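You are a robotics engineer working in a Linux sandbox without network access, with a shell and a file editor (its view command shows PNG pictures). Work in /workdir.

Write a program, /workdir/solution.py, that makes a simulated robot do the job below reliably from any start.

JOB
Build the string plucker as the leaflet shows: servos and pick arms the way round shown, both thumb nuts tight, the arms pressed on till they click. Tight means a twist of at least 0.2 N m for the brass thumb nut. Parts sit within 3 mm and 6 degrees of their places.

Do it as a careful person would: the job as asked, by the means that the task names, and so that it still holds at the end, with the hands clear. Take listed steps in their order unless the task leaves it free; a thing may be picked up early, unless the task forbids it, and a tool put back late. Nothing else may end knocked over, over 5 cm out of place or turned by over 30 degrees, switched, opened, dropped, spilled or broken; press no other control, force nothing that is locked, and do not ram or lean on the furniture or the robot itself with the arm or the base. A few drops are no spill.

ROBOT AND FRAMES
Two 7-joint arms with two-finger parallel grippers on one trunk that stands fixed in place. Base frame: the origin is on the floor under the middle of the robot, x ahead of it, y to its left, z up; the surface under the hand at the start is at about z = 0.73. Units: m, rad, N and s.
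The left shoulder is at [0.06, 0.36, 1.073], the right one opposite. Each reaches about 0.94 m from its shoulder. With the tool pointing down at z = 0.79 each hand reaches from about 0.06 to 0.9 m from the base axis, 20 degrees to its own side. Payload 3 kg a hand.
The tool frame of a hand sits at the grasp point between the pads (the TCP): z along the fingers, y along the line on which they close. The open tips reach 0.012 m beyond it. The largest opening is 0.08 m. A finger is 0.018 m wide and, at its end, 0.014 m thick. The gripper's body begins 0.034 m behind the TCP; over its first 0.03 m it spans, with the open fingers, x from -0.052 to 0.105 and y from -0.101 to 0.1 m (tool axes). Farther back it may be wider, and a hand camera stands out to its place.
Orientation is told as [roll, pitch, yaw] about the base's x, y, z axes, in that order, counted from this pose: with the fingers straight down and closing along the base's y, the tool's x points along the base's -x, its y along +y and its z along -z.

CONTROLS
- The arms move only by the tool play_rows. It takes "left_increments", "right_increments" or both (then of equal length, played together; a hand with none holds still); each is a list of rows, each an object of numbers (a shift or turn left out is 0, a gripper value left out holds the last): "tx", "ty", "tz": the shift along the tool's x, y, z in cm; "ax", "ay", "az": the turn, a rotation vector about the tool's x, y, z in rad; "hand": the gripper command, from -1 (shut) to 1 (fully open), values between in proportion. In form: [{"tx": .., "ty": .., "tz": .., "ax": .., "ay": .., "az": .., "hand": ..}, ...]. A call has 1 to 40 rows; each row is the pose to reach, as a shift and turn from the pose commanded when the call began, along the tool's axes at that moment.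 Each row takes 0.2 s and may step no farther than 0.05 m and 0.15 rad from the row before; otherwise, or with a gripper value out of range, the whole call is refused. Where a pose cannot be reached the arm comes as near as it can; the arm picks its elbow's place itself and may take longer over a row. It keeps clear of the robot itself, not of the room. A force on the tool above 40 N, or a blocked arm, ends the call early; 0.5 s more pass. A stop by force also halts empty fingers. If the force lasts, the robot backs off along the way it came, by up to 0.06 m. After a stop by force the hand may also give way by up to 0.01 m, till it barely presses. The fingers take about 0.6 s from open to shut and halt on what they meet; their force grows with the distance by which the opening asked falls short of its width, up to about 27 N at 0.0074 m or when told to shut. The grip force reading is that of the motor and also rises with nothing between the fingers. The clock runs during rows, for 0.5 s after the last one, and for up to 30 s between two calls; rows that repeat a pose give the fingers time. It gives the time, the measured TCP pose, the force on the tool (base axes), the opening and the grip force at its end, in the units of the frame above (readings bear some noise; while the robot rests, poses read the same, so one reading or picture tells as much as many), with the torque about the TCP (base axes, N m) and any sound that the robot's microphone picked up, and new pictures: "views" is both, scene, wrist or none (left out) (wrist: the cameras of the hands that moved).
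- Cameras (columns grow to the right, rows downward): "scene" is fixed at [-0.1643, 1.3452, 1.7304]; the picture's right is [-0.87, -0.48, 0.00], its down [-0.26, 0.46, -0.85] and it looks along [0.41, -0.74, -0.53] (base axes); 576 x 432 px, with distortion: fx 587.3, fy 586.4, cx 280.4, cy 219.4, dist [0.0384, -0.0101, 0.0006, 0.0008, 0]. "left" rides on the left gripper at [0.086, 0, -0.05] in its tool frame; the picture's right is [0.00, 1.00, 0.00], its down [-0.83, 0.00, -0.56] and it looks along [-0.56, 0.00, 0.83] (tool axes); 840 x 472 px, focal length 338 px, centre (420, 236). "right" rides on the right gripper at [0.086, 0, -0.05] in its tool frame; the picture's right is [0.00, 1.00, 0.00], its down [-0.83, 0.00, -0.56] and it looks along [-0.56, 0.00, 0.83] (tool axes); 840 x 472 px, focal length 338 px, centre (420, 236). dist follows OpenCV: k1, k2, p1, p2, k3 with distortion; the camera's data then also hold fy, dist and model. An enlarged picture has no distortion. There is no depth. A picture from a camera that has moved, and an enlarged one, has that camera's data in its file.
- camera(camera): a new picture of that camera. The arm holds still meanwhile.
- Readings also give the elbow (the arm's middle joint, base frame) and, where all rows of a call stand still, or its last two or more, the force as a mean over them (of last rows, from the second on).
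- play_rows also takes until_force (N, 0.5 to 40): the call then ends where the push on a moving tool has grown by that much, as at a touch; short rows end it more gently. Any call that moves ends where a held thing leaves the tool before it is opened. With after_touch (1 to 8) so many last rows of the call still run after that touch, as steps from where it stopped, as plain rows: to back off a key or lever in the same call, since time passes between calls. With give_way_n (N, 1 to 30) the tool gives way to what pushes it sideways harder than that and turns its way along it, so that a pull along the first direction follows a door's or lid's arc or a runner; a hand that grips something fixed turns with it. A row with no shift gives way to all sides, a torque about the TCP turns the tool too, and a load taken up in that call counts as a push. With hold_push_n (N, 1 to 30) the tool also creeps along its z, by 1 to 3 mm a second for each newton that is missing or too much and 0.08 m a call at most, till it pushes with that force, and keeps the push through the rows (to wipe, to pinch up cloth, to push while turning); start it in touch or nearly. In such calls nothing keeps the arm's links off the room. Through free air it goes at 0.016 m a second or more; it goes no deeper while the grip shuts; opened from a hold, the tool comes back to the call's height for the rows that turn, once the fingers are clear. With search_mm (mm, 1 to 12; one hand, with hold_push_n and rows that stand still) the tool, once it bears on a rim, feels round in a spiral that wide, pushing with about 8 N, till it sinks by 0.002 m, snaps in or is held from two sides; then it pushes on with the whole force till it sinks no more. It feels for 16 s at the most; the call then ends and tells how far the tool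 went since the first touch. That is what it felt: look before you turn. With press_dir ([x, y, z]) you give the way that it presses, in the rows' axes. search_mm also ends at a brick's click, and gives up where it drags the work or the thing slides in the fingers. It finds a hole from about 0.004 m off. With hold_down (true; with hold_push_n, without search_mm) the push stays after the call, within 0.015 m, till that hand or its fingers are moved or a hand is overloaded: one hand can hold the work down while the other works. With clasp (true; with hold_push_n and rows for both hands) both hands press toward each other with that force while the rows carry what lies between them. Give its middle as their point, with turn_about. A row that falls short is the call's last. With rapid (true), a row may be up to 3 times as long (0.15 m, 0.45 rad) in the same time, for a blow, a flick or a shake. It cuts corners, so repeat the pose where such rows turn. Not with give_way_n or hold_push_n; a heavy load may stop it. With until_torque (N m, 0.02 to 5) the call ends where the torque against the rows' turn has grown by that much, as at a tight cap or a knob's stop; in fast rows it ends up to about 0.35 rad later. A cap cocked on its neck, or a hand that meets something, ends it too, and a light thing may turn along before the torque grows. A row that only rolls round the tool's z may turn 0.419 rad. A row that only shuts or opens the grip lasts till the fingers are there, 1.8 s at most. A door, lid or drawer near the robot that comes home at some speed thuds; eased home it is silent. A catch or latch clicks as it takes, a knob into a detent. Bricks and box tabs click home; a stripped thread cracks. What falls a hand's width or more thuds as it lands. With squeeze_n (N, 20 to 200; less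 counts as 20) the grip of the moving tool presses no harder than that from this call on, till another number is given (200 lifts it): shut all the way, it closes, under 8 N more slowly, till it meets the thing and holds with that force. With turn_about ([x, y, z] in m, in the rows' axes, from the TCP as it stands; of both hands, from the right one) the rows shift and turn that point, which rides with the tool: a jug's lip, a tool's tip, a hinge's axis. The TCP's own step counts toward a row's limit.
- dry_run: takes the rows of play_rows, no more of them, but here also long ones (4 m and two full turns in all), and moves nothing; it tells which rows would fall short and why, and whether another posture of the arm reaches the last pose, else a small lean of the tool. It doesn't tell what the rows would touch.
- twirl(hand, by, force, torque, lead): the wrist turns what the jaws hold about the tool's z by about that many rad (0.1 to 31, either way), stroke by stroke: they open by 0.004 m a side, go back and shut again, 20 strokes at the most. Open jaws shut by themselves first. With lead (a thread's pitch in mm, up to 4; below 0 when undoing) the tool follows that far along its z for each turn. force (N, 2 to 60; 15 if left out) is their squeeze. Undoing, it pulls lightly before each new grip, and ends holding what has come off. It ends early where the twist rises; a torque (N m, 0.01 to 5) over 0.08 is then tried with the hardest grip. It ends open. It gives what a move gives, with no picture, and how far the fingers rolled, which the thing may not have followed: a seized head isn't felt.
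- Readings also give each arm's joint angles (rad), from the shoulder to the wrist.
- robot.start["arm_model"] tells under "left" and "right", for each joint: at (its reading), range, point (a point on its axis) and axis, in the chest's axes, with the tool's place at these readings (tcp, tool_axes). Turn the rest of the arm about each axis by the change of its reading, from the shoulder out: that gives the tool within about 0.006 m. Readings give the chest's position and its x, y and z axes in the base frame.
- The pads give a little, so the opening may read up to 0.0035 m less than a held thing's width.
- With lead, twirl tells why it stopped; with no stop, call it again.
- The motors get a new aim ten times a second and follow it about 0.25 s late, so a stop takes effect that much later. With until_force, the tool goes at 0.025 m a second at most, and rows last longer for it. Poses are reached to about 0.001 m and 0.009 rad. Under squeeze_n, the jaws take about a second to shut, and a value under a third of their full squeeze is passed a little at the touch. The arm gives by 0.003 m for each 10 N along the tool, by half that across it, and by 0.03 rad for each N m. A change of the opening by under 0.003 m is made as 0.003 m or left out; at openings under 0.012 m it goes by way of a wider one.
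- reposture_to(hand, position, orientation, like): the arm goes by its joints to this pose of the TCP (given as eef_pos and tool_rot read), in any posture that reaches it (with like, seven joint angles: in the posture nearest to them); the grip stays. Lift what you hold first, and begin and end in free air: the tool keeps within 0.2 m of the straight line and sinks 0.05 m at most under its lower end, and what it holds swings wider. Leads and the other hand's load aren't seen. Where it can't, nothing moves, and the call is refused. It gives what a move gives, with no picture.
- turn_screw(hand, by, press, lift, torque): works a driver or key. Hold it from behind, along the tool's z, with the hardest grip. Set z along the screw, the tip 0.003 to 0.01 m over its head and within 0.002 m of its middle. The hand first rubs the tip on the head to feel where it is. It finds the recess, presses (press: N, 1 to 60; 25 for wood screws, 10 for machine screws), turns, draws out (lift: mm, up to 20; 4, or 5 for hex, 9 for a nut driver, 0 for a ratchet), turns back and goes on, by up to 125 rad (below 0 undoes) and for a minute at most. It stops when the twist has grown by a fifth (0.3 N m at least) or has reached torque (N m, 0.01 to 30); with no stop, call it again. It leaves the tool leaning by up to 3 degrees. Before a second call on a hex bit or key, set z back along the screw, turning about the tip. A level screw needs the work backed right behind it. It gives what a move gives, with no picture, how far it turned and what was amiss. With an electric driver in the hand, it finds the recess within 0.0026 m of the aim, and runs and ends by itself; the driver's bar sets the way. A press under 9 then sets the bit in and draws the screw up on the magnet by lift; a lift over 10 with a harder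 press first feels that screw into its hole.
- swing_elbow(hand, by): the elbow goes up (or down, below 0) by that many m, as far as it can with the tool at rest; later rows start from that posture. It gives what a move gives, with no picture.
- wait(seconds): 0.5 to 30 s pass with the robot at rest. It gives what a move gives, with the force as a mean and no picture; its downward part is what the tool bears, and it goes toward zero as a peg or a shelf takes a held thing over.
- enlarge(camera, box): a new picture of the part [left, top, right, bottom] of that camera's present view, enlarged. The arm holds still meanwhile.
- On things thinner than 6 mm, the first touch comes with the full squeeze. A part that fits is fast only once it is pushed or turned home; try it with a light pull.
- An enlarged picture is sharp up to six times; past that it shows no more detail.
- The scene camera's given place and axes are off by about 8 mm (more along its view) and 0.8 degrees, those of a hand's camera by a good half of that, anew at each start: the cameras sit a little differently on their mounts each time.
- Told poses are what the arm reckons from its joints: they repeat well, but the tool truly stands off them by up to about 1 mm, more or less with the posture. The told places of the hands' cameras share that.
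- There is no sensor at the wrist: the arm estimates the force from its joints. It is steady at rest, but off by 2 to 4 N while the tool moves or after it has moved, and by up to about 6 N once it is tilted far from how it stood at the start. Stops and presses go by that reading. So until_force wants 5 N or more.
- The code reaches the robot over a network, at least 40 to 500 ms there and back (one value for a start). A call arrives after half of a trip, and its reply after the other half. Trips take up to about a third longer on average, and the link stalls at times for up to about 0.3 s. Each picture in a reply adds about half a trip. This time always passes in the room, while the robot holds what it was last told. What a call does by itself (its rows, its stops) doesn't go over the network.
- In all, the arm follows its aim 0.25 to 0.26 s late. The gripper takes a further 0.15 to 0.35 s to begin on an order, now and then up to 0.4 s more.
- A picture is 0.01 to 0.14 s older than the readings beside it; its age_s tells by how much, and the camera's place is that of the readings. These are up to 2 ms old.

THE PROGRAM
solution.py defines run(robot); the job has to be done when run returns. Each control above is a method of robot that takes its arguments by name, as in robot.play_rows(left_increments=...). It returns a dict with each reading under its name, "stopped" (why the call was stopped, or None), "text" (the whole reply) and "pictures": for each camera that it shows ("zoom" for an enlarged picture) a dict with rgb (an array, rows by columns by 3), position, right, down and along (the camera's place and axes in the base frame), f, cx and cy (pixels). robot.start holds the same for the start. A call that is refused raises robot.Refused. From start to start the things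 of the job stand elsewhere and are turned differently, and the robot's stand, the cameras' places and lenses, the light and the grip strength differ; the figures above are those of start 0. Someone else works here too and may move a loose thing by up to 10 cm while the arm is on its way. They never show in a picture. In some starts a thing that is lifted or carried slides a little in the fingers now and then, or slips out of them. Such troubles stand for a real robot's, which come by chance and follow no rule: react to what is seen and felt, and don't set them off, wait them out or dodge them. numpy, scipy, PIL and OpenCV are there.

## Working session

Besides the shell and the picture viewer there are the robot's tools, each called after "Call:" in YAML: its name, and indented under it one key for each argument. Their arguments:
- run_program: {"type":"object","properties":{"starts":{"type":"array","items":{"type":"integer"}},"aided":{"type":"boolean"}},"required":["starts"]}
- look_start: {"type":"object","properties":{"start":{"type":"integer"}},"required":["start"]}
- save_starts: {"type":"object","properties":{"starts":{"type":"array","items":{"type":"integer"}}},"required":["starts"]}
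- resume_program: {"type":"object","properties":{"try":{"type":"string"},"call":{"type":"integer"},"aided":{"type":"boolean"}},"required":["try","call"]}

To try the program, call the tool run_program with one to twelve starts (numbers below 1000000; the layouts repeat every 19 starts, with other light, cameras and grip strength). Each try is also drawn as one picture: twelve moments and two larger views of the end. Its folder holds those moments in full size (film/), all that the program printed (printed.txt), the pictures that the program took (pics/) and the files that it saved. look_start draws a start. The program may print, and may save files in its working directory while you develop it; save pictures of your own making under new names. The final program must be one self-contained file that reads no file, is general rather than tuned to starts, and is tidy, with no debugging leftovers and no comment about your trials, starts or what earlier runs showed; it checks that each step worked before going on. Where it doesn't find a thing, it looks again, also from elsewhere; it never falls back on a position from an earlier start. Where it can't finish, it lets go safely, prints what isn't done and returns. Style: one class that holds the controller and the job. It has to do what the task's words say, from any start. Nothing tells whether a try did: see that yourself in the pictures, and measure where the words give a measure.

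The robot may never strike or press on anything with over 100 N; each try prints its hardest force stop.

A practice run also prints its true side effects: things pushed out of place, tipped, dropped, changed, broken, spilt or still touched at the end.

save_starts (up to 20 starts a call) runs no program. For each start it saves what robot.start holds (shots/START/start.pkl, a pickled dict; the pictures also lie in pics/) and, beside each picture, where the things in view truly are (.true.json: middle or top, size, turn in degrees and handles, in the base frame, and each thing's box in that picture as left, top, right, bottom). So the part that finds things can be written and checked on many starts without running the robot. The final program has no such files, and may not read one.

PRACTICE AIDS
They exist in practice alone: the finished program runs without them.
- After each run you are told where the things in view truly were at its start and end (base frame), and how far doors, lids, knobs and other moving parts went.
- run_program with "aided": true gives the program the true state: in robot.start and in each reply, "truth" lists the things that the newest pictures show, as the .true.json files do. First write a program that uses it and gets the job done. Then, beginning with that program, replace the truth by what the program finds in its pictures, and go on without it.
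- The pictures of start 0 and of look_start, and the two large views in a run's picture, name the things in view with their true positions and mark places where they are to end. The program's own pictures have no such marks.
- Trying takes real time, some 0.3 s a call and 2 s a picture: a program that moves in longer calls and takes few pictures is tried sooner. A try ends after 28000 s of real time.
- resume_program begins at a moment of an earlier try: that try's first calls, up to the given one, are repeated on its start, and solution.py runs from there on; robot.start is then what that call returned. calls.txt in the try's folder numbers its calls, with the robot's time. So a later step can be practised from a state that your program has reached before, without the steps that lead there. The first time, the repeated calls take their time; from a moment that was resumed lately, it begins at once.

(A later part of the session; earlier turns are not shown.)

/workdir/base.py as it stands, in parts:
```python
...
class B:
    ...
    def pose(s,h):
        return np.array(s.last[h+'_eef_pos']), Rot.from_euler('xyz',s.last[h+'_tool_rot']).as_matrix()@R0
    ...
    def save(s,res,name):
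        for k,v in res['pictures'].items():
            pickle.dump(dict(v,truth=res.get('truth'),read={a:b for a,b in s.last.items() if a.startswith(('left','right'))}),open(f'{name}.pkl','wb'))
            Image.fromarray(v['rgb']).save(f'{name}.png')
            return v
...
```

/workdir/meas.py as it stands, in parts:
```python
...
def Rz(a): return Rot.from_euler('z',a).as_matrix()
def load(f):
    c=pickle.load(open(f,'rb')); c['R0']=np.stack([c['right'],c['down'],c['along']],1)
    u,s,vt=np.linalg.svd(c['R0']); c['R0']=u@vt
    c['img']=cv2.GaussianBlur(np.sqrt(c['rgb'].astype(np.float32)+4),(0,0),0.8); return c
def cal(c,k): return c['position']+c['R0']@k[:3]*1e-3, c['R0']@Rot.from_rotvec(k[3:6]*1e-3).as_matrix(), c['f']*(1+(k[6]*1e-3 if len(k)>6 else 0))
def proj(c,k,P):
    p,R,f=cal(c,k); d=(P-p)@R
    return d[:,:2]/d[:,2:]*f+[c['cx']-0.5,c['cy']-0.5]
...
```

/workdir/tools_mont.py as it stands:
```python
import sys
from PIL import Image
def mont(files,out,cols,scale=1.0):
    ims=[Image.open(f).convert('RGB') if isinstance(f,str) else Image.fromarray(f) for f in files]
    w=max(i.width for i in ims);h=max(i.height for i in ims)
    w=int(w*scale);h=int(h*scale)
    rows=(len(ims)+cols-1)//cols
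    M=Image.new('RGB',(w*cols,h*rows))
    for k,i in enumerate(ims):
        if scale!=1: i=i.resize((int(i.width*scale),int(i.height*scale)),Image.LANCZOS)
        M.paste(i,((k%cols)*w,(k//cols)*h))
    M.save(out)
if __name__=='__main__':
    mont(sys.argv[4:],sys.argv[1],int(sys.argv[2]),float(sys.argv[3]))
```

Call:
run_program:
  starts: [7,8,9,10,11,12,13,14,15,16,17,18]

```text
start 7: the program ran to its end; ended at 13 s after 11 calls; force stops 0; side effects: none; picture: runs/007_start7/film.png
truly, at the start (base frame, m): plucker frame middle [0.496, 0.098, 0.753], turned -168.0 degrees; clamp plate middle [0.742, 0.094, 0.737], turned -90.0 degrees; mini servo middle [0.635, 0.22, 0.749], turned 14.0 degrees; mini servo middle [0.627, 0.32, 0.749], turned 145.0 degrees; mini servo middle [0.454, 0.286, 0.749], turned 144.0 degrees; mini servo middle [0.512, 0.356, 0.749], turned -175.0 degrees; mini servo middle [0.797, 0.332, 0.749], turned 4.0 degrees; mini servo middle [0.683, 0.474, 0.749], turned 140.0 degrees; pick arm middle [0.656, -0.162, 0.743], turned 14.0 degrees; pick arm middle [0.579, -0.314, 0.743], turned 84.0 degrees; pick arm middle [0.627, -0.099, 0.743], turned -22.0 degrees; pick arm middle [0.587, -0.217, 0.743], turned 57.0 degrees; pick arm middle [0.604, -0.044, 0.743], turned 154.0 degrees; pick arm middle [0.743, -0.136, 0.743], turned 91.0 degrees; brass thumb nut middle [0.594, 0.268, 0.737], turned 98.0 degrees; brass thumb nut middle [0.699, -0.21, 0.737], turned -103.0 degrees
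truly, at the end (base frame, m): plucker frame middle [0.496, 0.098, 0.753], turned -168.0 degrees; clamp plate middle [0.742, 0.094, 0.737], turned -90.0 degrees; mini servo middle [0.635, 0.22, 0.749], turned 14.0 degrees; mini servo middle [0.627, 0.32, 0.749], turned 145.0 degrees; mini servo middle [0.454, 0.286, 0.749], turned 144.0 degrees; mini servo middle [0.512, 0.356, 0.749], turned -175.0 degrees; mini servo middle [0.797, 0.332, 0.749], turned 4.0 degrees; mini servo middle [0.683, 0.474, 0.749], turned 140.0 degrees; pick arm middle [0.656, -0.162, 0.743], turned 14.0 degrees; pick arm middle [0.579, -0.314, 0.743], turned 84.0 degrees; pick arm middle [0.627, -0.099, 0.743], turned -22.0 degrees; pick arm middle [0.587, -0.217, 0.743], turned 57.0 degrees; pick arm middle [0.604, -0.044, 0.743], turned 154.0 degrees; pick arm middle [0.743, -0.136, 0.743], turned 91.0 degrees; brass thumb nut middle [0.594, 0.268, 0.737], turned 98.0 degrees; brass thumb nut middle [0.699, -0.21, 0.737], turned -103.0 degrees

start 8: the program ran to its end; ended at 16 s after 11 calls; force stops 0; side effects: none; picture: runs/007_start8/film.png
truly, at the start (base frame, m): plucker frame middle [0.654, -0.081, 0.753], turned -89.0 degrees; clamp plate middle [0.775, -0.09, 0.737], turned -90.0 degrees; mini servo middle [0.526, -0.156, 0.749], turned -25.0 degrees; mini servo middle [0.417, -0.049, 0.749], turned -108.0 degrees; mini servo middle [0.605, 0.121, 0.749], turned -48.0 degrees; mini servo middle [0.536, 0.013, 0.749], turned 102.0 degrees; mini servo middle [0.81, 0.18, 0.749], turned 19.0 degrees; mini servo middle [0.748, 0.158, 0.749], turned -8.0 degrees; pick arm middle [0.555, -0.08, 0.743], turned 83.0 degrees; pick arm middle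 [0.493, -0.293, 0.743], turned -135.0 degrees; pick arm middle [0.633, -0.287, 0.743], turned -160.0 degrees; pick arm middle [0.563, -0.362, 0.743], turned -24.0 degrees; pick arm middle [0.77, -0.389, 0.743], turned 170.0 degrees; pick arm middle [0.663, -0.503, 0.743], turned 140.0 degrees; brass thumb nut middle [0.684, 0.118, 0.737], turned -151.0 degrees; brass thumb nut middle [0.553, -0.437, 0.737], turned -83.0 degrees
truly, at the end (base frame, m): plucker frame middle [0.654, -0.081, 0.753], turned -89.0 degrees; clamp plate middle [0.775, -0.09, 0.737], turned -90.0 degrees; mini servo middle [0.526, -0.156, 0.749], turned -25.0 degrees; mini servo middle [0.417, -0.049, 0.749], turned -108.0 degrees; mini servo middle [0.605, 0.121, 0.749], turned -48.0 degrees; mini servo middle [0.536, 0.013, 0.749], turned 102.0 degrees; mini servo middle [0.81, 0.18, 0.749], turned 19.0 degrees; mini servo middle [0.748, 0.158, 0.749], turned -8.0 degrees; pick arm middle [0.555, -0.08, 0.743], turned 83.0 degrees; pick arm middle [0.77, -0.389, 0.743], turned 170.0 degrees; brass thumb nut middle [0.684, 0.118, 0.737], turned -151.0 degrees; plucker leaflet middle [0.933, -0.106, 0.863], turned -88.0 degrees; orange plug middle [0.575, 0.416, 0.735], turned 90.0 degrees; green plug middle [0.567, 0.472, 0.735], turned 90.0 degrees; purple plug middle [0.583, 0.36, 0.735], turned 90.0 degrees; orange lead middle [0.699, 0.497, 0.748]

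start 9: the program ran to its end; ended at 15 s after 11 calls; force stops 0; side effects: none; picture: runs/007_start9/film.png
truly, at the start (base frame, m): plucker frame middle [0.758, -0.025, 0.753], turned -87.0 degrees; clamp plate middle [0.875, -0.04, 0.737], turned -90.0 degrees; mini servo middle [0.564, 0.039, 0.749], turned 82.0 degrees; mini servo middle [0.913, 0.219, 0.749], turned -124.0 degrees; mini servo middle [0.648, 0.008, 0.749], turned 6.0 degrees; mini servo middle [0.756, 0.279, 0.749], turned 122.0 degrees; mini servo middle [0.517, 0.15, 0.749], turned 136.0 degrees; mini servo middle [0.726, 0.191, 0.749], turned 155.0 degrees; pick arm middle [0.551, -0.28, 0.743], turned 163.0 degrees; pick arm middle [0.689, -0.241, 0.743], turned 34.0 degrees; pick arm middle [0.586, -0.095, 0.743], turned -123.0 degrees; pick arm middle [0.903, -0.334, 0.743], turned -24.0 degrees; pick arm middle [0.492, -0.096, 0.743], turned -123.0 degrees; pick arm middle [0.752, -0.38, 0.743], turned 52.0 degrees; brass thumb nut middle [0.664, 0.058, 0.737], turned 160.0 degrees; brass thumb nut middle [0.651, -0.033, 0.737], turned 3.0 degrees
truly, at the end (base frame, m): plucker frame middle [0.758, -0.025, 0.753], turned -87.0 degrees; clamp plate middle [0.875, -0.04, 0.737], turned -90.0 degrees; mini servo middle [0.564, 0.039, 0.749], turned 82.0 degrees; mini servo middle [0.913, 0.219, 0.749], turned -124.0 degrees; mini servo middle [0.648, 0.008, 0.749], turned 6.0 degrees; mini servo middle [0.756, 0.279, 0.749], turned 122.0 degrees; mini servo middle [0.517, 0.15, 0.749], turned 136.0 degrees; mini servo middle [0.726, 0.191, 0.749], turned 155.0 degrees; pick arm middle [0.551, -0.28, 0.743], turned 163.0 degrees; pick arm middle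 [0.689, -0.241, 0.743], turned 34.0 degrees; pick arm middle [0.586, -0.095, 0.743], turned -123.0 degrees; pick arm middle [0.903, -0.334, 0.743], turned -24.0 degrees; pick arm middle [0.752, -0.38, 0.743], turned 52.0 degrees; brass thumb nut middle [0.664, 0.058, 0.737], turned 160.0 degrees; brass thumb nut middle [0.651, -0.033, 0.737], turned 3.0 degrees; plucker leaflet middle [1.03, -0.056, 0.863], turned -89.0 degrees

start 10: the program ran to its end; ended at 15 s after 11 calls; force stops 0; side effects: none; picture: runs/007_start10/film.png
truly, at the start (base frame, m): plucker frame middle [0.653, -0.046, 0.753], turned -90.0 degrees; clamp plate middle [0.762, -0.074, 0.737], turned -89.0 degrees; mini servo middle [0.548, 0.07, 0.749], turned -170.0 degrees; mini servo middle [0.758, 0.118, 0.749], turned -144.0 degrees; mini servo middle [0.685, 0.176, 0.749], turned 163.0 degrees; mini servo middle [0.548, 0.246, 0.749], turned -4.0 degrees; mini servo middle [0.421, 0.168, 0.749], turned 47.0 degrees; mini servo middle [0.626, 0.225, 0.749], turned 22.0 degrees; pick arm middle [0.521, -0.373, 0.743], turned -17.0 degrees; pick arm middle [0.546, -0.091, 0.743], turned 130.0 degrees; pick arm middle [0.622, -0.226, 0.743], turned -162.0 degrees; pick arm middle [0.58, -0.362, 0.743], turned 67.0 degrees; pick arm middle [0.448, -0.254, 0.743], turned -157.0 degrees; pick arm middle [0.468, -0.139, 0.743], turned -150.0 degrees; brass thumb nut middle [0.487, 0.231, 0.737], turned 173.0 degrees; brass thumb nut middle [0.85, -0.364, 0.737], turned 74.0 degrees
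truly, at the end (base frame, m): plucker frame middle [0.653, -0.046, 0.753], turned -90.0 degrees; clamp plate middle [0.762, -0.074, 0.737], turned -89.0 degrees; mini servo middle [0.548, 0.07, 0.749], turned -170.0 degrees; mini servo middle [0.758, 0.118, 0.749], turned -144.0 degrees; mini servo middle [0.685, 0.176, 0.749], turned 163.0 degrees; mini servo middle [0.548, 0.246, 0.749], turned -4.0 degrees; mini servo middle [0.421, 0.168, 0.749], turned 47.0 degrees; mini servo middle [0.626, 0.225, 0.749], turned 22.0 degrees; pick arm middle [0.546, -0.091, 0.743], turned 130.0 degrees; pick arm middle [0.448, -0.254, 0.743], turned -157.0 degrees; pick arm middle [0.468, -0.139, 0.743], turned -150.0 degrees; brass thumb nut middle [0.487, 0.231, 0.737], turned 173.0 degrees; brass thumb nut middle [0.85, -0.364, 0.737], turned 74.0 degrees; plucker leaflet middle [0.929, -0.026, 0.863], turned -89.0 degrees; purple plug middle [0.584, 0.41, 0.735], turned 90.0 degrees; orange plug middle [0.576, 0.466, 0.735], turned 90.0 degrees

start 11: the program ran to its end; ended at 18 s after 11 calls; force stops 0; side effects: none; picture: runs/007_start11/film.png
truly, at the start (base frame, m): plucker frame middle [0.64, 0.013, 0.753], turned -93.0 degrees; clamp plate middle [0.773, 0.002, 0.737], turned -93.0 degrees; mini servo middle [0.544, 0.147, 0.749], turned -2.0 degrees; mini servo middle [0.442, 0.114, 0.749], turned 107.0 degrees; mini servo middle [0.72, 0.333, 0.749], turned 57.0 degrees; mini servo middle [0.48, 0.018, 0.749], turned 70.0 degrees; mini servo middle [0.572, 0.289, 0.749], turned -142.0 degrees; mini servo middle [0.738, 0.248, 0.749], turned -89.0 degrees; pick arm middle [0.77, -0.259, 0.743], turned -179.0 degrees; pick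 arm middle [0.534, -0.017, 0.743], turned 134.0 degrees; pick arm middle [0.728, -0.365, 0.743], turned -106.0 degrees; pick arm middle [0.586, -0.186, 0.743], turned 37.0 degrees; pick arm middle [0.358, -0.175, 0.743], turned -61.0 degrees; pick arm middle [0.551, -0.306, 0.743], turned -167.0 degrees; brass thumb nut middle [0.681, 0.262, 0.737], turned 175.0 degrees; brass thumb nut middle [0.707, -0.192, 0.737], turned -173.0 degrees
truly, at the end (base frame, m): plucker frame middle [0.64, 0.013, 0.753], turned -93.0 degrees; clamp plate middle [0.773, 0.002, 0.737], turned -93.0 degrees; mini servo middle [0.544, 0.147, 0.749], turned -2.0 degrees; mini servo middle [0.442, 0.114, 0.749], turned 107.0 degrees; mini servo middle [0.72, 0.333, 0.749], turned 57.0 degrees; mini servo middle [0.48, 0.018, 0.749], turned 70.0 degrees; mini servo middle [0.572, 0.289, 0.749], turned -142.0 degrees; mini servo middle [0.738, 0.248, 0.749], turned -89.0 degrees; pick arm middle [0.77, -0.259, 0.743], turned -179.0 degrees; pick arm middle [0.534, -0.017, 0.743], turned 134.0 degrees; pick arm middle [0.728, -0.365, 0.743], turned -106.0 degrees; pick arm middle [0.586, -0.186, 0.743], turned 37.0 degrees; pick arm middle [0.551, -0.306, 0.743], turned -167.0 degrees; brass thumb nut middle [0.681, 0.262, 0.737], turned 175.0 degrees; brass thumb nut middle [0.707, -0.192, 0.737], turned -173.0 degrees; plucker leaflet middle [0.934, 0.015, 0.863], turned -90.0 degrees

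start 12: the program ran to its end; ended at 14 s after 11 calls; force stops 0; side effects: none; picture: runs/007_start12/film.png
truly, at the start (base frame, m): plucker frame middle [0.768, -0.1, 0.753], turned -89.0 degrees; clamp plate middle [0.875, -0.09, 0.737], turned -90.0 degrees; mini servo middle [0.581, -0.095, 0.749], turned -58.0 degrees; mini servo middle [0.736, 0.18, 0.749], turned -117.0 degrees; mini servo middle [0.65, 0.218, 0.749], turned -55.0 degrees; mini servo middle [0.643, 0.075, 0.749], turned -76.0 degrees; mini servo middle [0.676, -0.105, 0.749], turned 153.0 degrees; mini servo middle [0.777, 0.11, 0.749], turned -122.0 degrees; pick arm middle [0.641, -0.443, 0.743], turned -60.0 degrees; pick arm middle [0.794, -0.284, 0.743], turned -125.0 degrees; pick arm middle [0.586, -0.189, 0.743], turned -164.0 degrees; pick arm middle [0.86, -0.3, 0.743], turned -156.0 degrees; pick arm middle [0.567, -0.236, 0.743], turned 143.0 degrees; pick arm middle [0.524, -0.29, 0.743], turned 53.0 degrees; brass thumb nut middle [0.851, 0.112, 0.737], turned -7.0 degrees; brass thumb nut middle [0.719, -0.367, 0.737], turned -154.0 degrees
truly, at the end (base frame, m): plucker frame middle [0.768, -0.1, 0.753], turned -89.0 degrees; clamp plate middle [0.875, -0.09, 0.737], turned -90.0 degrees; mini servo middle [0.581, -0.095, 0.749], turned -58.0 degrees; mini servo middle [0.736, 0.18, 0.749], turned -117.0 degrees; mini servo middle [0.65, 0.218, 0.749], turned -55.0 degrees; mini servo middle [0.643, 0.075, 0.749], turned -76.0 degrees; mini servo middle [0.676, -0.105, 0.749], turned 153.0 degrees; mini servo middle [0.777, 0.11, 0.749], turned -122.0 degrees; pick arm middle [0.641, -0.443, 0.743], turned -60.0 degrees; pick arm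 middle [0.794, -0.284, 0.743], turned -125.0 degrees; pick arm middle [0.586, -0.189, 0.743], turned -164.0 degrees; pick arm middle [0.86, -0.3, 0.743], turned -156.0 degrees; pick arm middle [0.567, -0.236, 0.743], turned 143.0 degrees; pick arm middle [0.524, -0.29, 0.743], turned 53.0 degrees; brass thumb nut middle [0.851, 0.112, 0.737], turned -7.0 degrees; brass thumb nut middle [0.719, -0.367, 0.737], turned -154.0 degrees

start 13: the program ran to its end; ended at 15 s after 11 calls; force stops 0; side effects: none; picture: runs/007_start13/film.png
truly, at the start (base frame, m): plucker frame middle [0.572, 0.062, 0.753], turned -155.0 degrees; clamp plate middle [0.823, 0.381, 0.737], turned -179.0 degrees; mini servo middle [0.601, 0.209, 0.749], turned 6.0 degrees; mini servo middle [0.612, 0.318, 0.749], turned -146.0 degrees; mini servo middle [0.806, 0.206, 0.749], turned 129.0 degrees; mini servo middle [0.838, 0.471, 0.749], turned -116.0 degrees; mini servo middle [0.596, 0.39, 0.749], turned -65.0 degrees; mini servo middle [0.481, 0.229, 0.749], turned -9.0 degrees; pick arm middle [0.835, -0.03, 0.743], turned 153.0 degrees; pick arm middle [0.876, -0.184, 0.743], turned 91.0 degrees; pick arm middle [0.682, -0.128, 0.743], turned 127.0 degrees; pick arm middle [0.624, -0.111, 0.743], turned 57.0 degrees; pick arm middle [0.657, 0.229, 0.743], turned -58.0 degrees; pick arm middle [0.761, -0.034, 0.743], turned 28.0 degrees; brass thumb nut middle [0.598, 0.458, 0.737], turned -54.0 degrees; brass thumb nut middle [0.512, -0.081, 0.737], turned 45.0 degrees
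truly, at the end (base frame, m): plucker frame middle [0.572, 0.062, 0.753], turned -155.0 degrees; clamp plate middle [0.823, 0.381, 0.737], turned -179.0 degrees; mini servo middle [0.601, 0.209, 0.749], turned 6.0 degrees; mini servo middle [0.612, 0.318, 0.749], turned -146.0 degrees; mini servo middle [0.806, 0.206, 0.749], turned 129.0 degrees; mini servo middle [0.838, 0.471, 0.749], turned -116.0 degrees; mini servo middle [0.596, 0.39, 0.749], turned -65.0 degrees; mini servo middle [0.481, 0.229, 0.749], turned -9.0 degrees; pick arm middle [0.835, -0.03, 0.743], turned 153.0 degrees; pick arm middle [0.876, -0.184, 0.743], turned 91.0 degrees; pick arm middle [0.682, -0.128, 0.743], turned 127.0 degrees; pick arm middle [0.624, -0.111, 0.743], turned 57.0 degrees; pick arm middle [0.657, 0.229, 0.743], turned -58.0 degrees; pick arm middle [0.761, -0.034, 0.743], turned 28.0 degrees; brass thumb nut middle [0.598, 0.458, 0.737], turned -54.0 degrees; plucker leaflet middle [0.976, 0.11, 0.863], turned -90.0 degrees

start 14: the program ran to its end; ended at 16 s after 11 calls; force stops 0; side effects: none; picture: runs/007_start14/film.png
truly, at the start (base frame, m): plucker frame middle [0.639, 0.006, 0.753], turned -95.0 degrees; clamp plate middle [0.765, -0.063, 0.737], turned -86.0 degrees; mini servo middle [0.492, 0.135, 0.749], turned -43.0 degrees; mini servo middle [0.386, 0.076, 0.749], turned 135.0 degrees; mini servo middle [0.633, 0.348, 0.749], turned 130.0 degrees; mini servo middle [0.533, -0.023, 0.749], turned -96.0 degrees; mini servo middle [0.515, 0.269, 0.749], turned 98.0 degrees; mini servo middle [0.602, 0.22, 0.749], turned -56.0 degrees; pick arm middle [0.83, -0.336, 0.743], turned 63.0 degrees; pick arm middle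 [0.723, -0.242, 0.743], turned -35.0 degrees; pick arm middle [0.464, -0.248, 0.743], turned -85.0 degrees; pick arm middle [0.648, -0.32, 0.743], turned 20.0 degrees; pick arm middle [0.532, -0.099, 0.743], turned -138.0 degrees; pick arm middle [0.406, -0.268, 0.743], turned -23.0 degrees; brass thumb nut middle [0.782, 0.112, 0.737], turned 97.0 degrees; brass thumb nut middle [0.721, -0.299, 0.737], turned 159.0 degrees
truly, at the end (base frame, m): plucker frame middle [0.639, 0.006, 0.753], turned -95.0 degrees; clamp plate middle [0.765, -0.063, 0.737], turned -86.0 degrees; mini servo middle [0.492, 0.135, 0.749], turned -43.0 degrees; mini servo middle [0.386, 0.076, 0.749], turned 135.0 degrees; mini servo middle [0.633, 0.348, 0.749], turned 130.0 degrees; mini servo middle [0.533, -0.023, 0.749], turned -96.0 degrees; mini servo middle [0.515, 0.269, 0.749], turned 98.0 degrees; mini servo middle [0.602, 0.22, 0.749], turned -56.0 degrees; pick arm middle [0.83, -0.336, 0.743], turned 63.0 degrees; pick arm middle [0.723, -0.242, 0.743], turned -35.0 degrees; pick arm middle [0.532, -0.099, 0.743], turned -138.0 degrees; pick arm middle [0.406, -0.268, 0.743], turned -23.0 degrees; brass thumb nut middle [0.782, 0.112, 0.737], turned 97.0 degrees; brass thumb nut middle [0.721, -0.299, 0.737], turned 159.0 degrees; plucker leaflet middle [0.926, -0.04, 0.863], turned -90.0 degrees; purple plug middle [0.584, 0.41, 0.735], turned 90.0 degrees

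start 15: the program ran to its end; ended at 14 s after 11 calls; force stops 0; side effects: none; picture: runs/007_start15/film.png
truly, at the start (base frame, m): plucker frame middle [0.741, 0.024, 0.753], turned -92.0 degrees; clamp plate middle [0.859, -0.015, 0.737], turned -86.0 degrees; mini servo middle [0.451, 0.153, 0.749], turned 102.0 degrees; mini servo middle [0.637, 0.122, 0.749], turned 137.0 degrees; mini servo middle [0.583, -0.035, 0.749], turned -71.0 degrees; mini servo middle [0.624, 0.262, 0.749], turned 5.0 degrees; mini servo middle [0.845, 0.235, 0.749], turned 84.0 degrees; mini servo middle [0.79, 0.221, 0.749], turned 80.0 degrees; pick arm middle [0.645, -0.026, 0.743], turned 57.0 degrees; pick arm middle [0.553, -0.169, 0.743], turned 61.0 degrees; pick arm middle [0.82, -0.292, 0.743], turned 95.0 degrees; pick arm middle [0.896, -0.255, 0.743], turned -1.0 degrees; pick arm middle [0.579, 0.144, 0.743], turned -49.0 degrees; pick arm middle [0.728, -0.253, 0.743], turned -55.0 degrees; brass thumb nut middle [0.689, 0.23, 0.737], turned -103.0 degrees; brass thumb nut middle [0.793, -0.227, 0.737], turned 139.0 degrees
truly, at the end (base frame, m): plucker frame middle [0.741, 0.024, 0.753], turned -92.0 degrees; clamp plate middle [0.859, -0.015, 0.737], turned -86.0 degrees; mini servo middle [0.451, 0.153, 0.749], turned 102.0 degrees; mini servo middle [0.637, 0.122, 0.749], turned 137.0 degrees; mini servo middle [0.583, -0.035, 0.749], turned -71.0 degrees; mini servo middle [0.624, 0.262, 0.749], turned 5.0 degrees; mini servo middle [0.845, 0.235, 0.749], turned 84.0 degrees; mini servo middle [0.79, 0.221, 0.749], turned 80.0 degrees; pick arm middle [0.645, -0.026, 0.743], turned 57.0 degrees; pick arm middle [0.553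, -0.169, 0.743], turned 61.0 degrees; pick arm middle [0.82, -0.292, 0.743], turned 95.0 degrees; pick arm middle [0.896, -0.255, 0.743], turned -1.0 degrees; pick arm middle [0.579, 0.144, 0.743], turned -49.0 degrees; pick arm middle [0.728, -0.253, 0.743], turned -55.0 degrees; brass thumb nut middle [0.689, 0.23, 0.737], turned -103.0 degrees; brass thumb nut middle [0.793, -0.227, 0.737], turned 139.0 degrees

start 16: the program ran to its end; ended at 14 s after 11 calls; force stops 0; side effects: none; picture: runs/007_start16/film.png
truly, at the start (base frame, m): plucker frame middle [0.63, -0.056, 0.753], turned 91.0 degrees; clamp plate middle [0.757, -0.113, 0.737], turned -91.0 degrees; mini servo middle [0.669, 0.24, 0.749], turned 140.0 degrees; mini servo middle [0.581, 0.204, 0.749], turned 130.0 degrees; mini servo middle [0.745, 0.196, 0.749], turned 159.0 degrees; mini servo middle [0.643, 0.331, 0.749], turned -87.0 degrees; mini servo middle [0.587, 0.145, 0.749], turned -39.0 degrees; mini servo middle [0.705, 0.306, 0.749], turned -101.0 degrees; pick arm middle [0.675, -0.329, 0.743], turned 6.0 degrees; pick arm middle [0.606, -0.267, 0.743], turned -122.0 degrees; pick arm middle [0.517, 0.034, 0.743], turned -102.0 degrees; pick arm middle [0.539, -0.355, 0.743], turned -97.0 degrees; pick arm middle [0.461, -0.096, 0.743], turned -163.0 degrees; pick arm middle [0.531, -0.064, 0.743], turned -178.0 degrees; brass thumb nut middle [0.743, 0.127, 0.737], turned -1.0 degrees; brass thumb nut middle [0.798, -0.346, 0.737], turned -148.0 degrees
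truly, at the end (base frame, m): plucker frame middle [0.63, -0.056, 0.753], turned 91.0 degrees; clamp plate middle [0.757, -0.113, 0.737], turned -91.0 degrees; mini servo middle [0.669, 0.24, 0.749], turned 140.0 degrees; mini servo middle [0.581, 0.204, 0.749], turned 130.0 degrees; mini servo middle [0.745, 0.196, 0.749], turned 159.0 degrees; mini servo middle [0.643, 0.331, 0.749], turned -87.0 degrees; mini servo middle [0.587, 0.145, 0.749], turned -39.0 degrees; mini servo middle [0.705, 0.306, 0.749], turned -101.0 degrees; pick arm middle [0.675, -0.329, 0.743], turned 6.0 degrees; pick arm middle [0.606, -0.267, 0.743], turned -122.0 degrees; pick arm middle [0.517, 0.034, 0.743], turned -102.0 degrees; pick arm middle [0.461, -0.096, 0.743], turned -163.0 degrees; pick arm middle [0.531, -0.064, 0.743], turned -178.0 degrees; brass thumb nut middle [0.743, 0.127, 0.737], turned -1.0 degrees; brass thumb nut middle [0.798, -0.346, 0.737], turned -148.0 degrees; plucker leaflet middle [0.935, -0.041, 0.863], turned -89.0 degrees

start 17: the program ran to its end; ended at 16 s after 11 calls; force stops 0; side effects: none; picture: runs/007_start17/film.png
truly, at the start (base frame, m): plucker frame middle [0.717, 0.132, 0.753], turned -91.0 degrees; clamp plate middle [0.825, 0.11, 0.737], turned -90.0 degrees; mini servo middle [0.57, 0.141, 0.749], turned 116.0 degrees; mini servo middle [0.809, 0.401, 0.749], turned 172.0 degrees; mini servo middle [0.706, 0.453, 0.749], turned 175.0 degrees; mini servo middle [0.79, 0.339, 0.749], turned 123.0 degrees; mini servo middle [0.554, 0.305, 0.749], turned 104.0 degrees; mini servo middle [0.509, 0.37, 0.749], turned 166.0 degrees; pick arm middle [0.619, 0.177, 0.743], turned 91.0 degrees; pick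 arm middle [0.782, -0.079, 0.743], turned 65.0 degrees; pick arm middle [0.691, -0.061, 0.743], turned -145.0 degrees; pick arm middle [0.602, 0.016, 0.743], turned 38.0 degrees; pick arm middle [0.665, -0.15, 0.743], turned -127.0 degrees; pick arm middle [0.593, -0.104, 0.743], turned 157.0 degrees; brass thumb nut middle [0.503, 0.077, 0.737], turned -62.0 degrees; brass thumb nut middle [0.667, -0.278, 0.737], turned 0.0 degrees
truly, at the end (base frame, m): plucker frame middle [0.717, 0.132, 0.753], turned -91.0 degrees; clamp plate middle [0.825, 0.11, 0.737], turned -90.0 degrees; mini servo middle [0.57, 0.141, 0.749], turned 116.0 degrees; mini servo middle [0.809, 0.401, 0.749], turned 172.0 degrees; mini servo middle [0.706, 0.453, 0.749], turned 175.0 degrees; mini servo middle [0.79, 0.339, 0.749], turned 123.0 degrees; mini servo middle [0.554, 0.305, 0.749], turned 104.0 degrees; mini servo middle [0.509, 0.37, 0.749], turned 166.0 degrees; pick arm middle [0.619, 0.177, 0.743], turned 91.0 degrees; pick arm middle [0.782, -0.079, 0.743], turned 65.0 degrees; pick arm middle [0.691, -0.061, 0.743], turned -145.0 degrees; pick arm middle [0.602, 0.016, 0.743], turned 38.0 degrees; pick arm middle [0.665, -0.15, 0.743], turned -127.0 degrees; pick arm middle [0.593, -0.104, 0.743], turned 157.0 degrees; brass thumb nut middle [0.503, 0.077, 0.737], turned -62.0 degrees; plucker leaflet middle [0.985, 0.088, 0.863], turned -90.0 degrees

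start 18: the program ran to its end; ended at 15 s after 11 calls; force stops 0; side effects: none; picture: runs/007_start18/film.png
truly, at the start (base frame, m): plucker frame middle [0.555, -0.109, 0.753], turned 177.0 degrees; clamp plate middle [0.775, -0.04, 0.737], turned -90.0 degrees; mini servo middle [0.452, 0.015, 0.749], turned -7.0 degrees; mini servo middle [0.745, 0.281, 0.749], turned -45.0 degrees; mini servo middle [0.584, 0.062, 0.749], turned 139.0 degrees; mini servo middle [0.636, 0.375, 0.749], turned 171.0 degrees; mini servo middle [0.714, 0.222, 0.749], turned 7.0 degrees; mini servo middle [0.588, 0.012, 0.749], turned -15.0 degrees; pick arm middle [0.746, -0.26, 0.743], turned 117.0 degrees; pick arm middle [0.69, 0.026, 0.743], turned 7.0 degrees; pick arm middle [0.534, -0.204, 0.743], turned 36.0 degrees; pick arm middle [0.612, -0.279, 0.743], turned -28.0 degrees; pick arm middle [0.803, -0.287, 0.743], turned 117.0 degrees; pick arm middle [0.683, -0.283, 0.743], turned 52.0 degrees; brass thumb nut middle [0.375, 0.081, 0.737], turned 76.0 degrees; brass thumb nut middle [0.595, -0.228, 0.737], turned -127.0 degrees
truly, at the end (base frame, m): plucker frame middle [0.555, -0.109, 0.753], turned 177.0 degrees; clamp plate middle [0.775, -0.04, 0.737], turned -90.0 degrees; mini servo middle [0.745, 0.281, 0.749], turned -45.0 degrees; mini servo middle [0.584, 0.062, 0.749], turned 139.0 degrees; mini servo middle [0.636, 0.375, 0.749], turned 171.0 degrees; mini servo middle [0.714, 0.222, 0.749], turned 7.0 degrees; mini servo middle [0.588, 0.012, 0.749], turned -15.0 degrees; pick arm middle [0.746, -0.26, 0.743], turned 117.0 degrees; pick arm middle [0.69, 0.026, 0.743], turned 7.0 degrees; pick arm middle [0.534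, -0.204, 0.743], turned 36.0 degrees; pick arm middle [0.612, -0.279, 0.743], turned -28.0 degrees; pick arm middle [0.803, -0.287, 0.743], turned 117.0 degrees; pick arm middle [0.683, -0.283, 0.743], turned 52.0 degrees; brass thumb nut middle [0.595, -0.228, 0.737], turned -127.0 degrees; plucker leaflet middle [0.926, -0.04, 0.863], turned -90.0 degrees; purple plug middle [0.584, 0.41, 0.735], turned 90.0 degrees
```

```bash
cd /workdir; python3 - <<'E'
from meas import *
from tools_mont import mont
import glob
ims=[]
for s in range(19):
    d=glob.glob(f'runs/00[67]_start{s}')[0]
    im=load(d+'/leaf.pkl')['rgb'][::-1,::-1].astype(float)
    m=((im[...,0]>1.7*im[...,1])&(im[...,0]>1.7*im[...,2])).astype(np.uint8)
    n,l,st,ce=cv2.connectedComponentsWithStats(cv2.dilate(m,np.ones((5,5))))
    c=[ce[i] for i in range(1,n) if 70<st[i,2]<190 and st[i,4]>1200]
    x,y=max(c,key=lambda v:v[0]) if c else (420,300)
    cr=cv2.getRectSubPix(im.astype(np.float32),(200,90),(x+8,y)); cr=cv2.resize(cr,None,fx=2,fy=2,interpolation=cv2.INTER_CUBIC)
    ims.append(np.clip(cr/np.percentile(cr,95)*240,0,255).astype(np.uint8))
mont(ims,'v/a.png',4)
E
```

```text
(no output)
```

View /workdir/v/a.png

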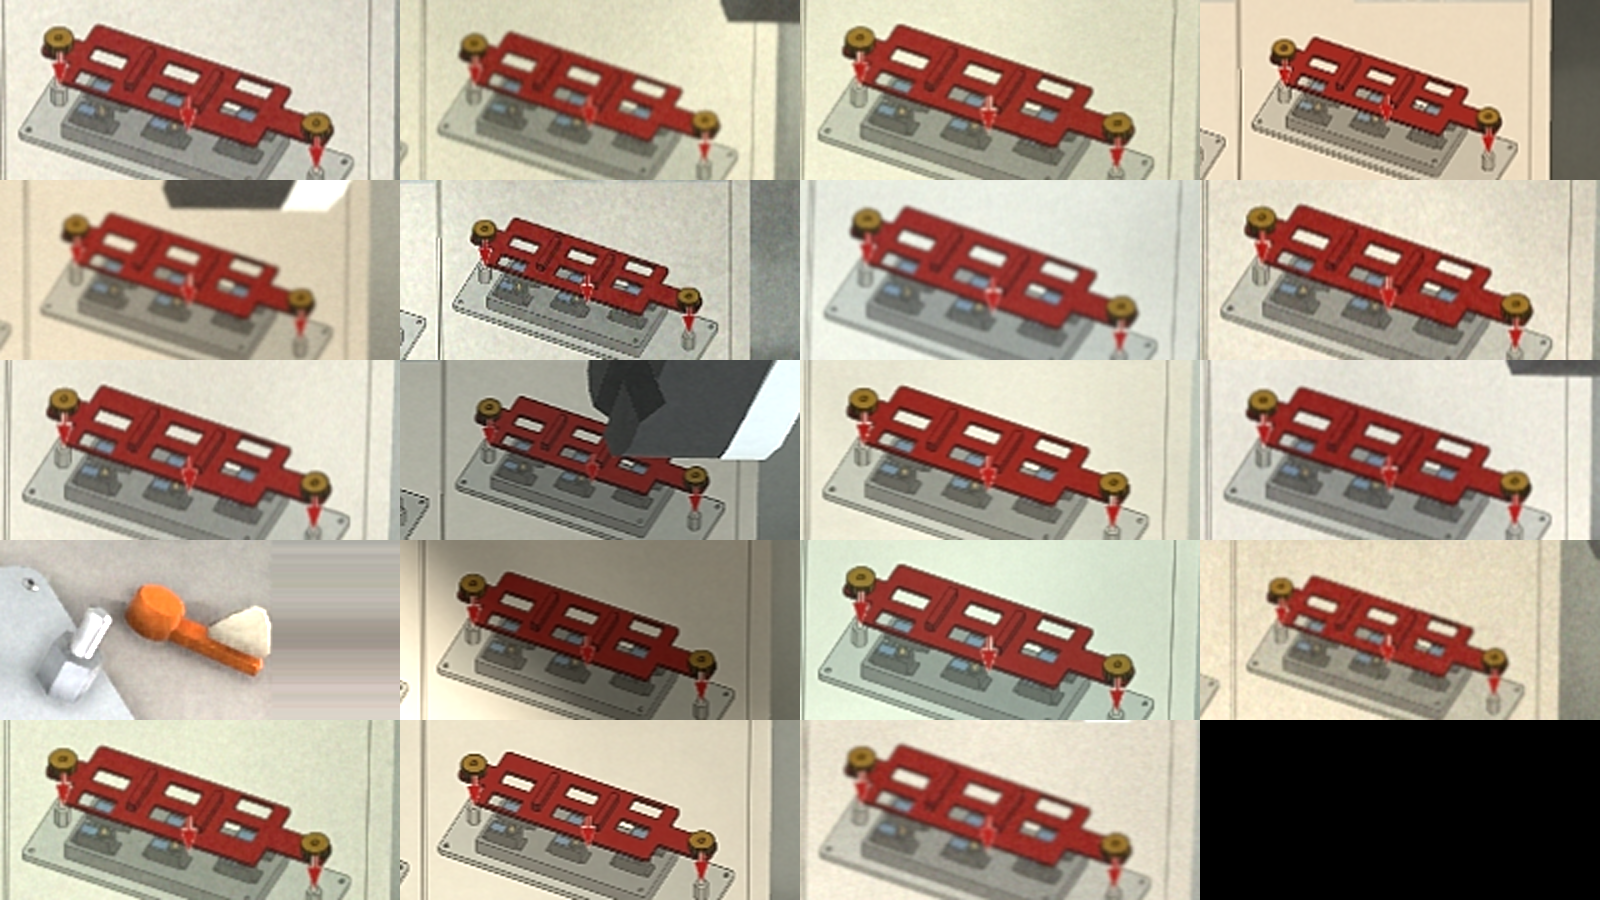

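```bash
cd /workdir
cat > m3.py <<'E'
from meas import *
from tools_mont import mont
import glob
k=np.array([2.1,-2.0,-0.5,1.5,6.5,-7.5])
A=load('runs/005_start0/leaf.pkl');B=load('runs/005_start0/pl0.pkl');C=load('runs/002_start0/leaf.pkl')
f=lambda u:np.array([839-u[0],471-u[1]],float)
def tri(o): return least_squares(lambda P:np.concatenate([proj(c,k,P[None])[0]-f(u) for c,u in o]),[0.9,0.1,0.8]).x
P=np.array([tri([(A,a),(B,(b[0]-840,b[1]-1416)),(C,c)]) for a,b,c in zip([(355,241),(492,241),(351,378),(493,379)],[(1146,1482),(1391,1484),(1176,1673),(1352,1674)],[(371,183),(517,183),(372,321),(514,321)])]); print(P)
up=P[:2].mean(0)-P[2:].mean(0); print(np.degrees(np.arctan2(up[0],up[2])),np.linalg.norm(up)); up/=np.linalg.norm(up); n=np.cross(up,[0,1,0])
p,R,ff=cal(A,k)
for u in [(201,385),(644,388),(219,84),(358,113),(208,377),(635,380),(565,318),(422,313),(553,174),(285,320)]:
    d=R@np.r_[(f(u)-[419.5,235.5])/ff,1]; X=p+d*((P[0]-p)@n)/(d@n); print(u,X,(X-[0.838,0.11,0.733])@up)
E
python3 m3.py
```

```text
[[0.87  0.173 0.869]
 [0.853 0.054 0.878]
 [0.829 0.177 0.745]
 [0.827 0.045 0.748]]
14.816406805062316 0.13128039685264725
(201, 385) [0.833 0.325 0.729] -0.0005514154448294483
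(644, 388) [ 0.834 -0.103  0.731] -0.0072932681581274385
(219, 84) [0.904 0.282 0.995] 0.27368579948119603
(358, 113) [0.898 0.167 0.974] 0.2491984933548266
(208, 377) [0.835 0.317 0.738] 0.007831009764601939
(635, 380) [ 0.836 -0.094  0.739] 0.0012070521477332856
(565, 318) [ 0.852 -0.022  0.799] 0.06477489918983753
(422, 313) [0.853 0.111 0.802] 0.07093588450529599
(553, 174) [ 0.885 -0.001  0.926] 0.19671119992373667
(285, 320) [0.851 0.239 0.795] 0.06525095381801728
```

```bash
cd /workdir; cat > m3.py <<'E'
from meas import *
from tools_mont import mont
import glob
from scipy.optimize import minimize
k=np.array([2.1,-2.0,-0.5,1.5,6.5,-7.5])
cs=[load(f'runs/005_start0/{n}.pkl') for n in('leaf','pl0','fr2','fr4')]
def rect(c,k,x0,y0,lean,yaw=0,res=1.,W=(230,-230),H=(350,-20)):
    u,v=np.meshgrid(np.arange(*W,-res),np.arange(*H,-res)); P=np.stack([v*np.sin(lean),u,v*np.cos(lean)],-1).reshape(-1,3)*1e-3@Rz(yaw).T+[x0,y0,0.73]
    q=proj(c,k,P).reshape(*u.shape,2).astype(np.float32); return cv2.remap(c['rgb'],q[...,0],q[...,1],cv2.INTER_CUBIC)
def red(a): a=a.astype(np.float32); return np.clip((a[...,0]-a[...,1])/(a.sum(2)+20),0,1)
def cost(x):
    r=[red(rect(c,k,x[0],0.11,x[1],res=2,H=(150,30))) for c in cs]; return sum(((r[0]-a)**2).sum() for a in r[1:])/(r[0]**2).sum()
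g=[(cost((x,l)),x,l) for x in np.arange(.8,.86,.005) for l in np.arange(.2,.9,.05)]; x=minimize(cost,min(g)[1:],method='Nelder-Mead').x; print(x,np.degrees(x[1]))
ref=rect(cs[0],k,x[0],0.11,x[1]); Image.fromarray(ref).resize((920,740)).save('v/b.png'); R=red(ref)[::4,::4]
ims=[]
for s in range(19):
    c=load(glob.glob(f'runs/00[67]_start{s}')[0]+'/leaf.pkl'); z=np.zeros(6)
    f=lambda p:((red(rect(c,z,p[0],p[1],x[1],p[2],res=4))-R)**2).sum()
    b=min((f((a,y,0)),a,y,0.01) for a in np.arange(.82,.96,.01) for y in np.arange(-.13,.14,.015))
    p=minimize(f,b[1:],method='Nelder-Mead').x; print(s,p,end=';')
    cr=rect(c,z,p[0],p[1],x[1],p[2],res=1/2.8,W=(-66,-210),H=(100,44)).astype(float); ims.append(np.clip(cr/np.percentile(cr,95)*250,0,255).astype(np.uint8))
mont(ims,'v/a.png',4)
E
python3 m3.py
```

```text
[0.8   0.725] 41.52372410582005
0 [0.801 0.107 0.011];1 [0.85  0.005 0.01 ];2 [0.818 0.081 0.01 ];3 [0.904 0.081 0.01 ];4 [ 0.864 -0.046  0.009];5 [0.906 0.053 0.01 ];6 [ 0.806 -0.028  0.01 ];7 [0.802 0.062 0.012];8 [ 0.81 -0.11  0.01];9 [ 0.903 -0.059  0.009];10 [ 0.81  -0.033  0.008];11 [0.804 0.037 0.01 ];12 [ 0.913 -0.058  0.01 ];13 [0.852 0.103 0.01 ];14 [ 0.817 -0.026  0.01 ];15 [ 0.886 -0.01   0.01 ];16 [ 0.811 -0.043  0.01 ];17 [0.863 0.092 0.01 ];18 [ 0.807 -0.042  0.008];
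```

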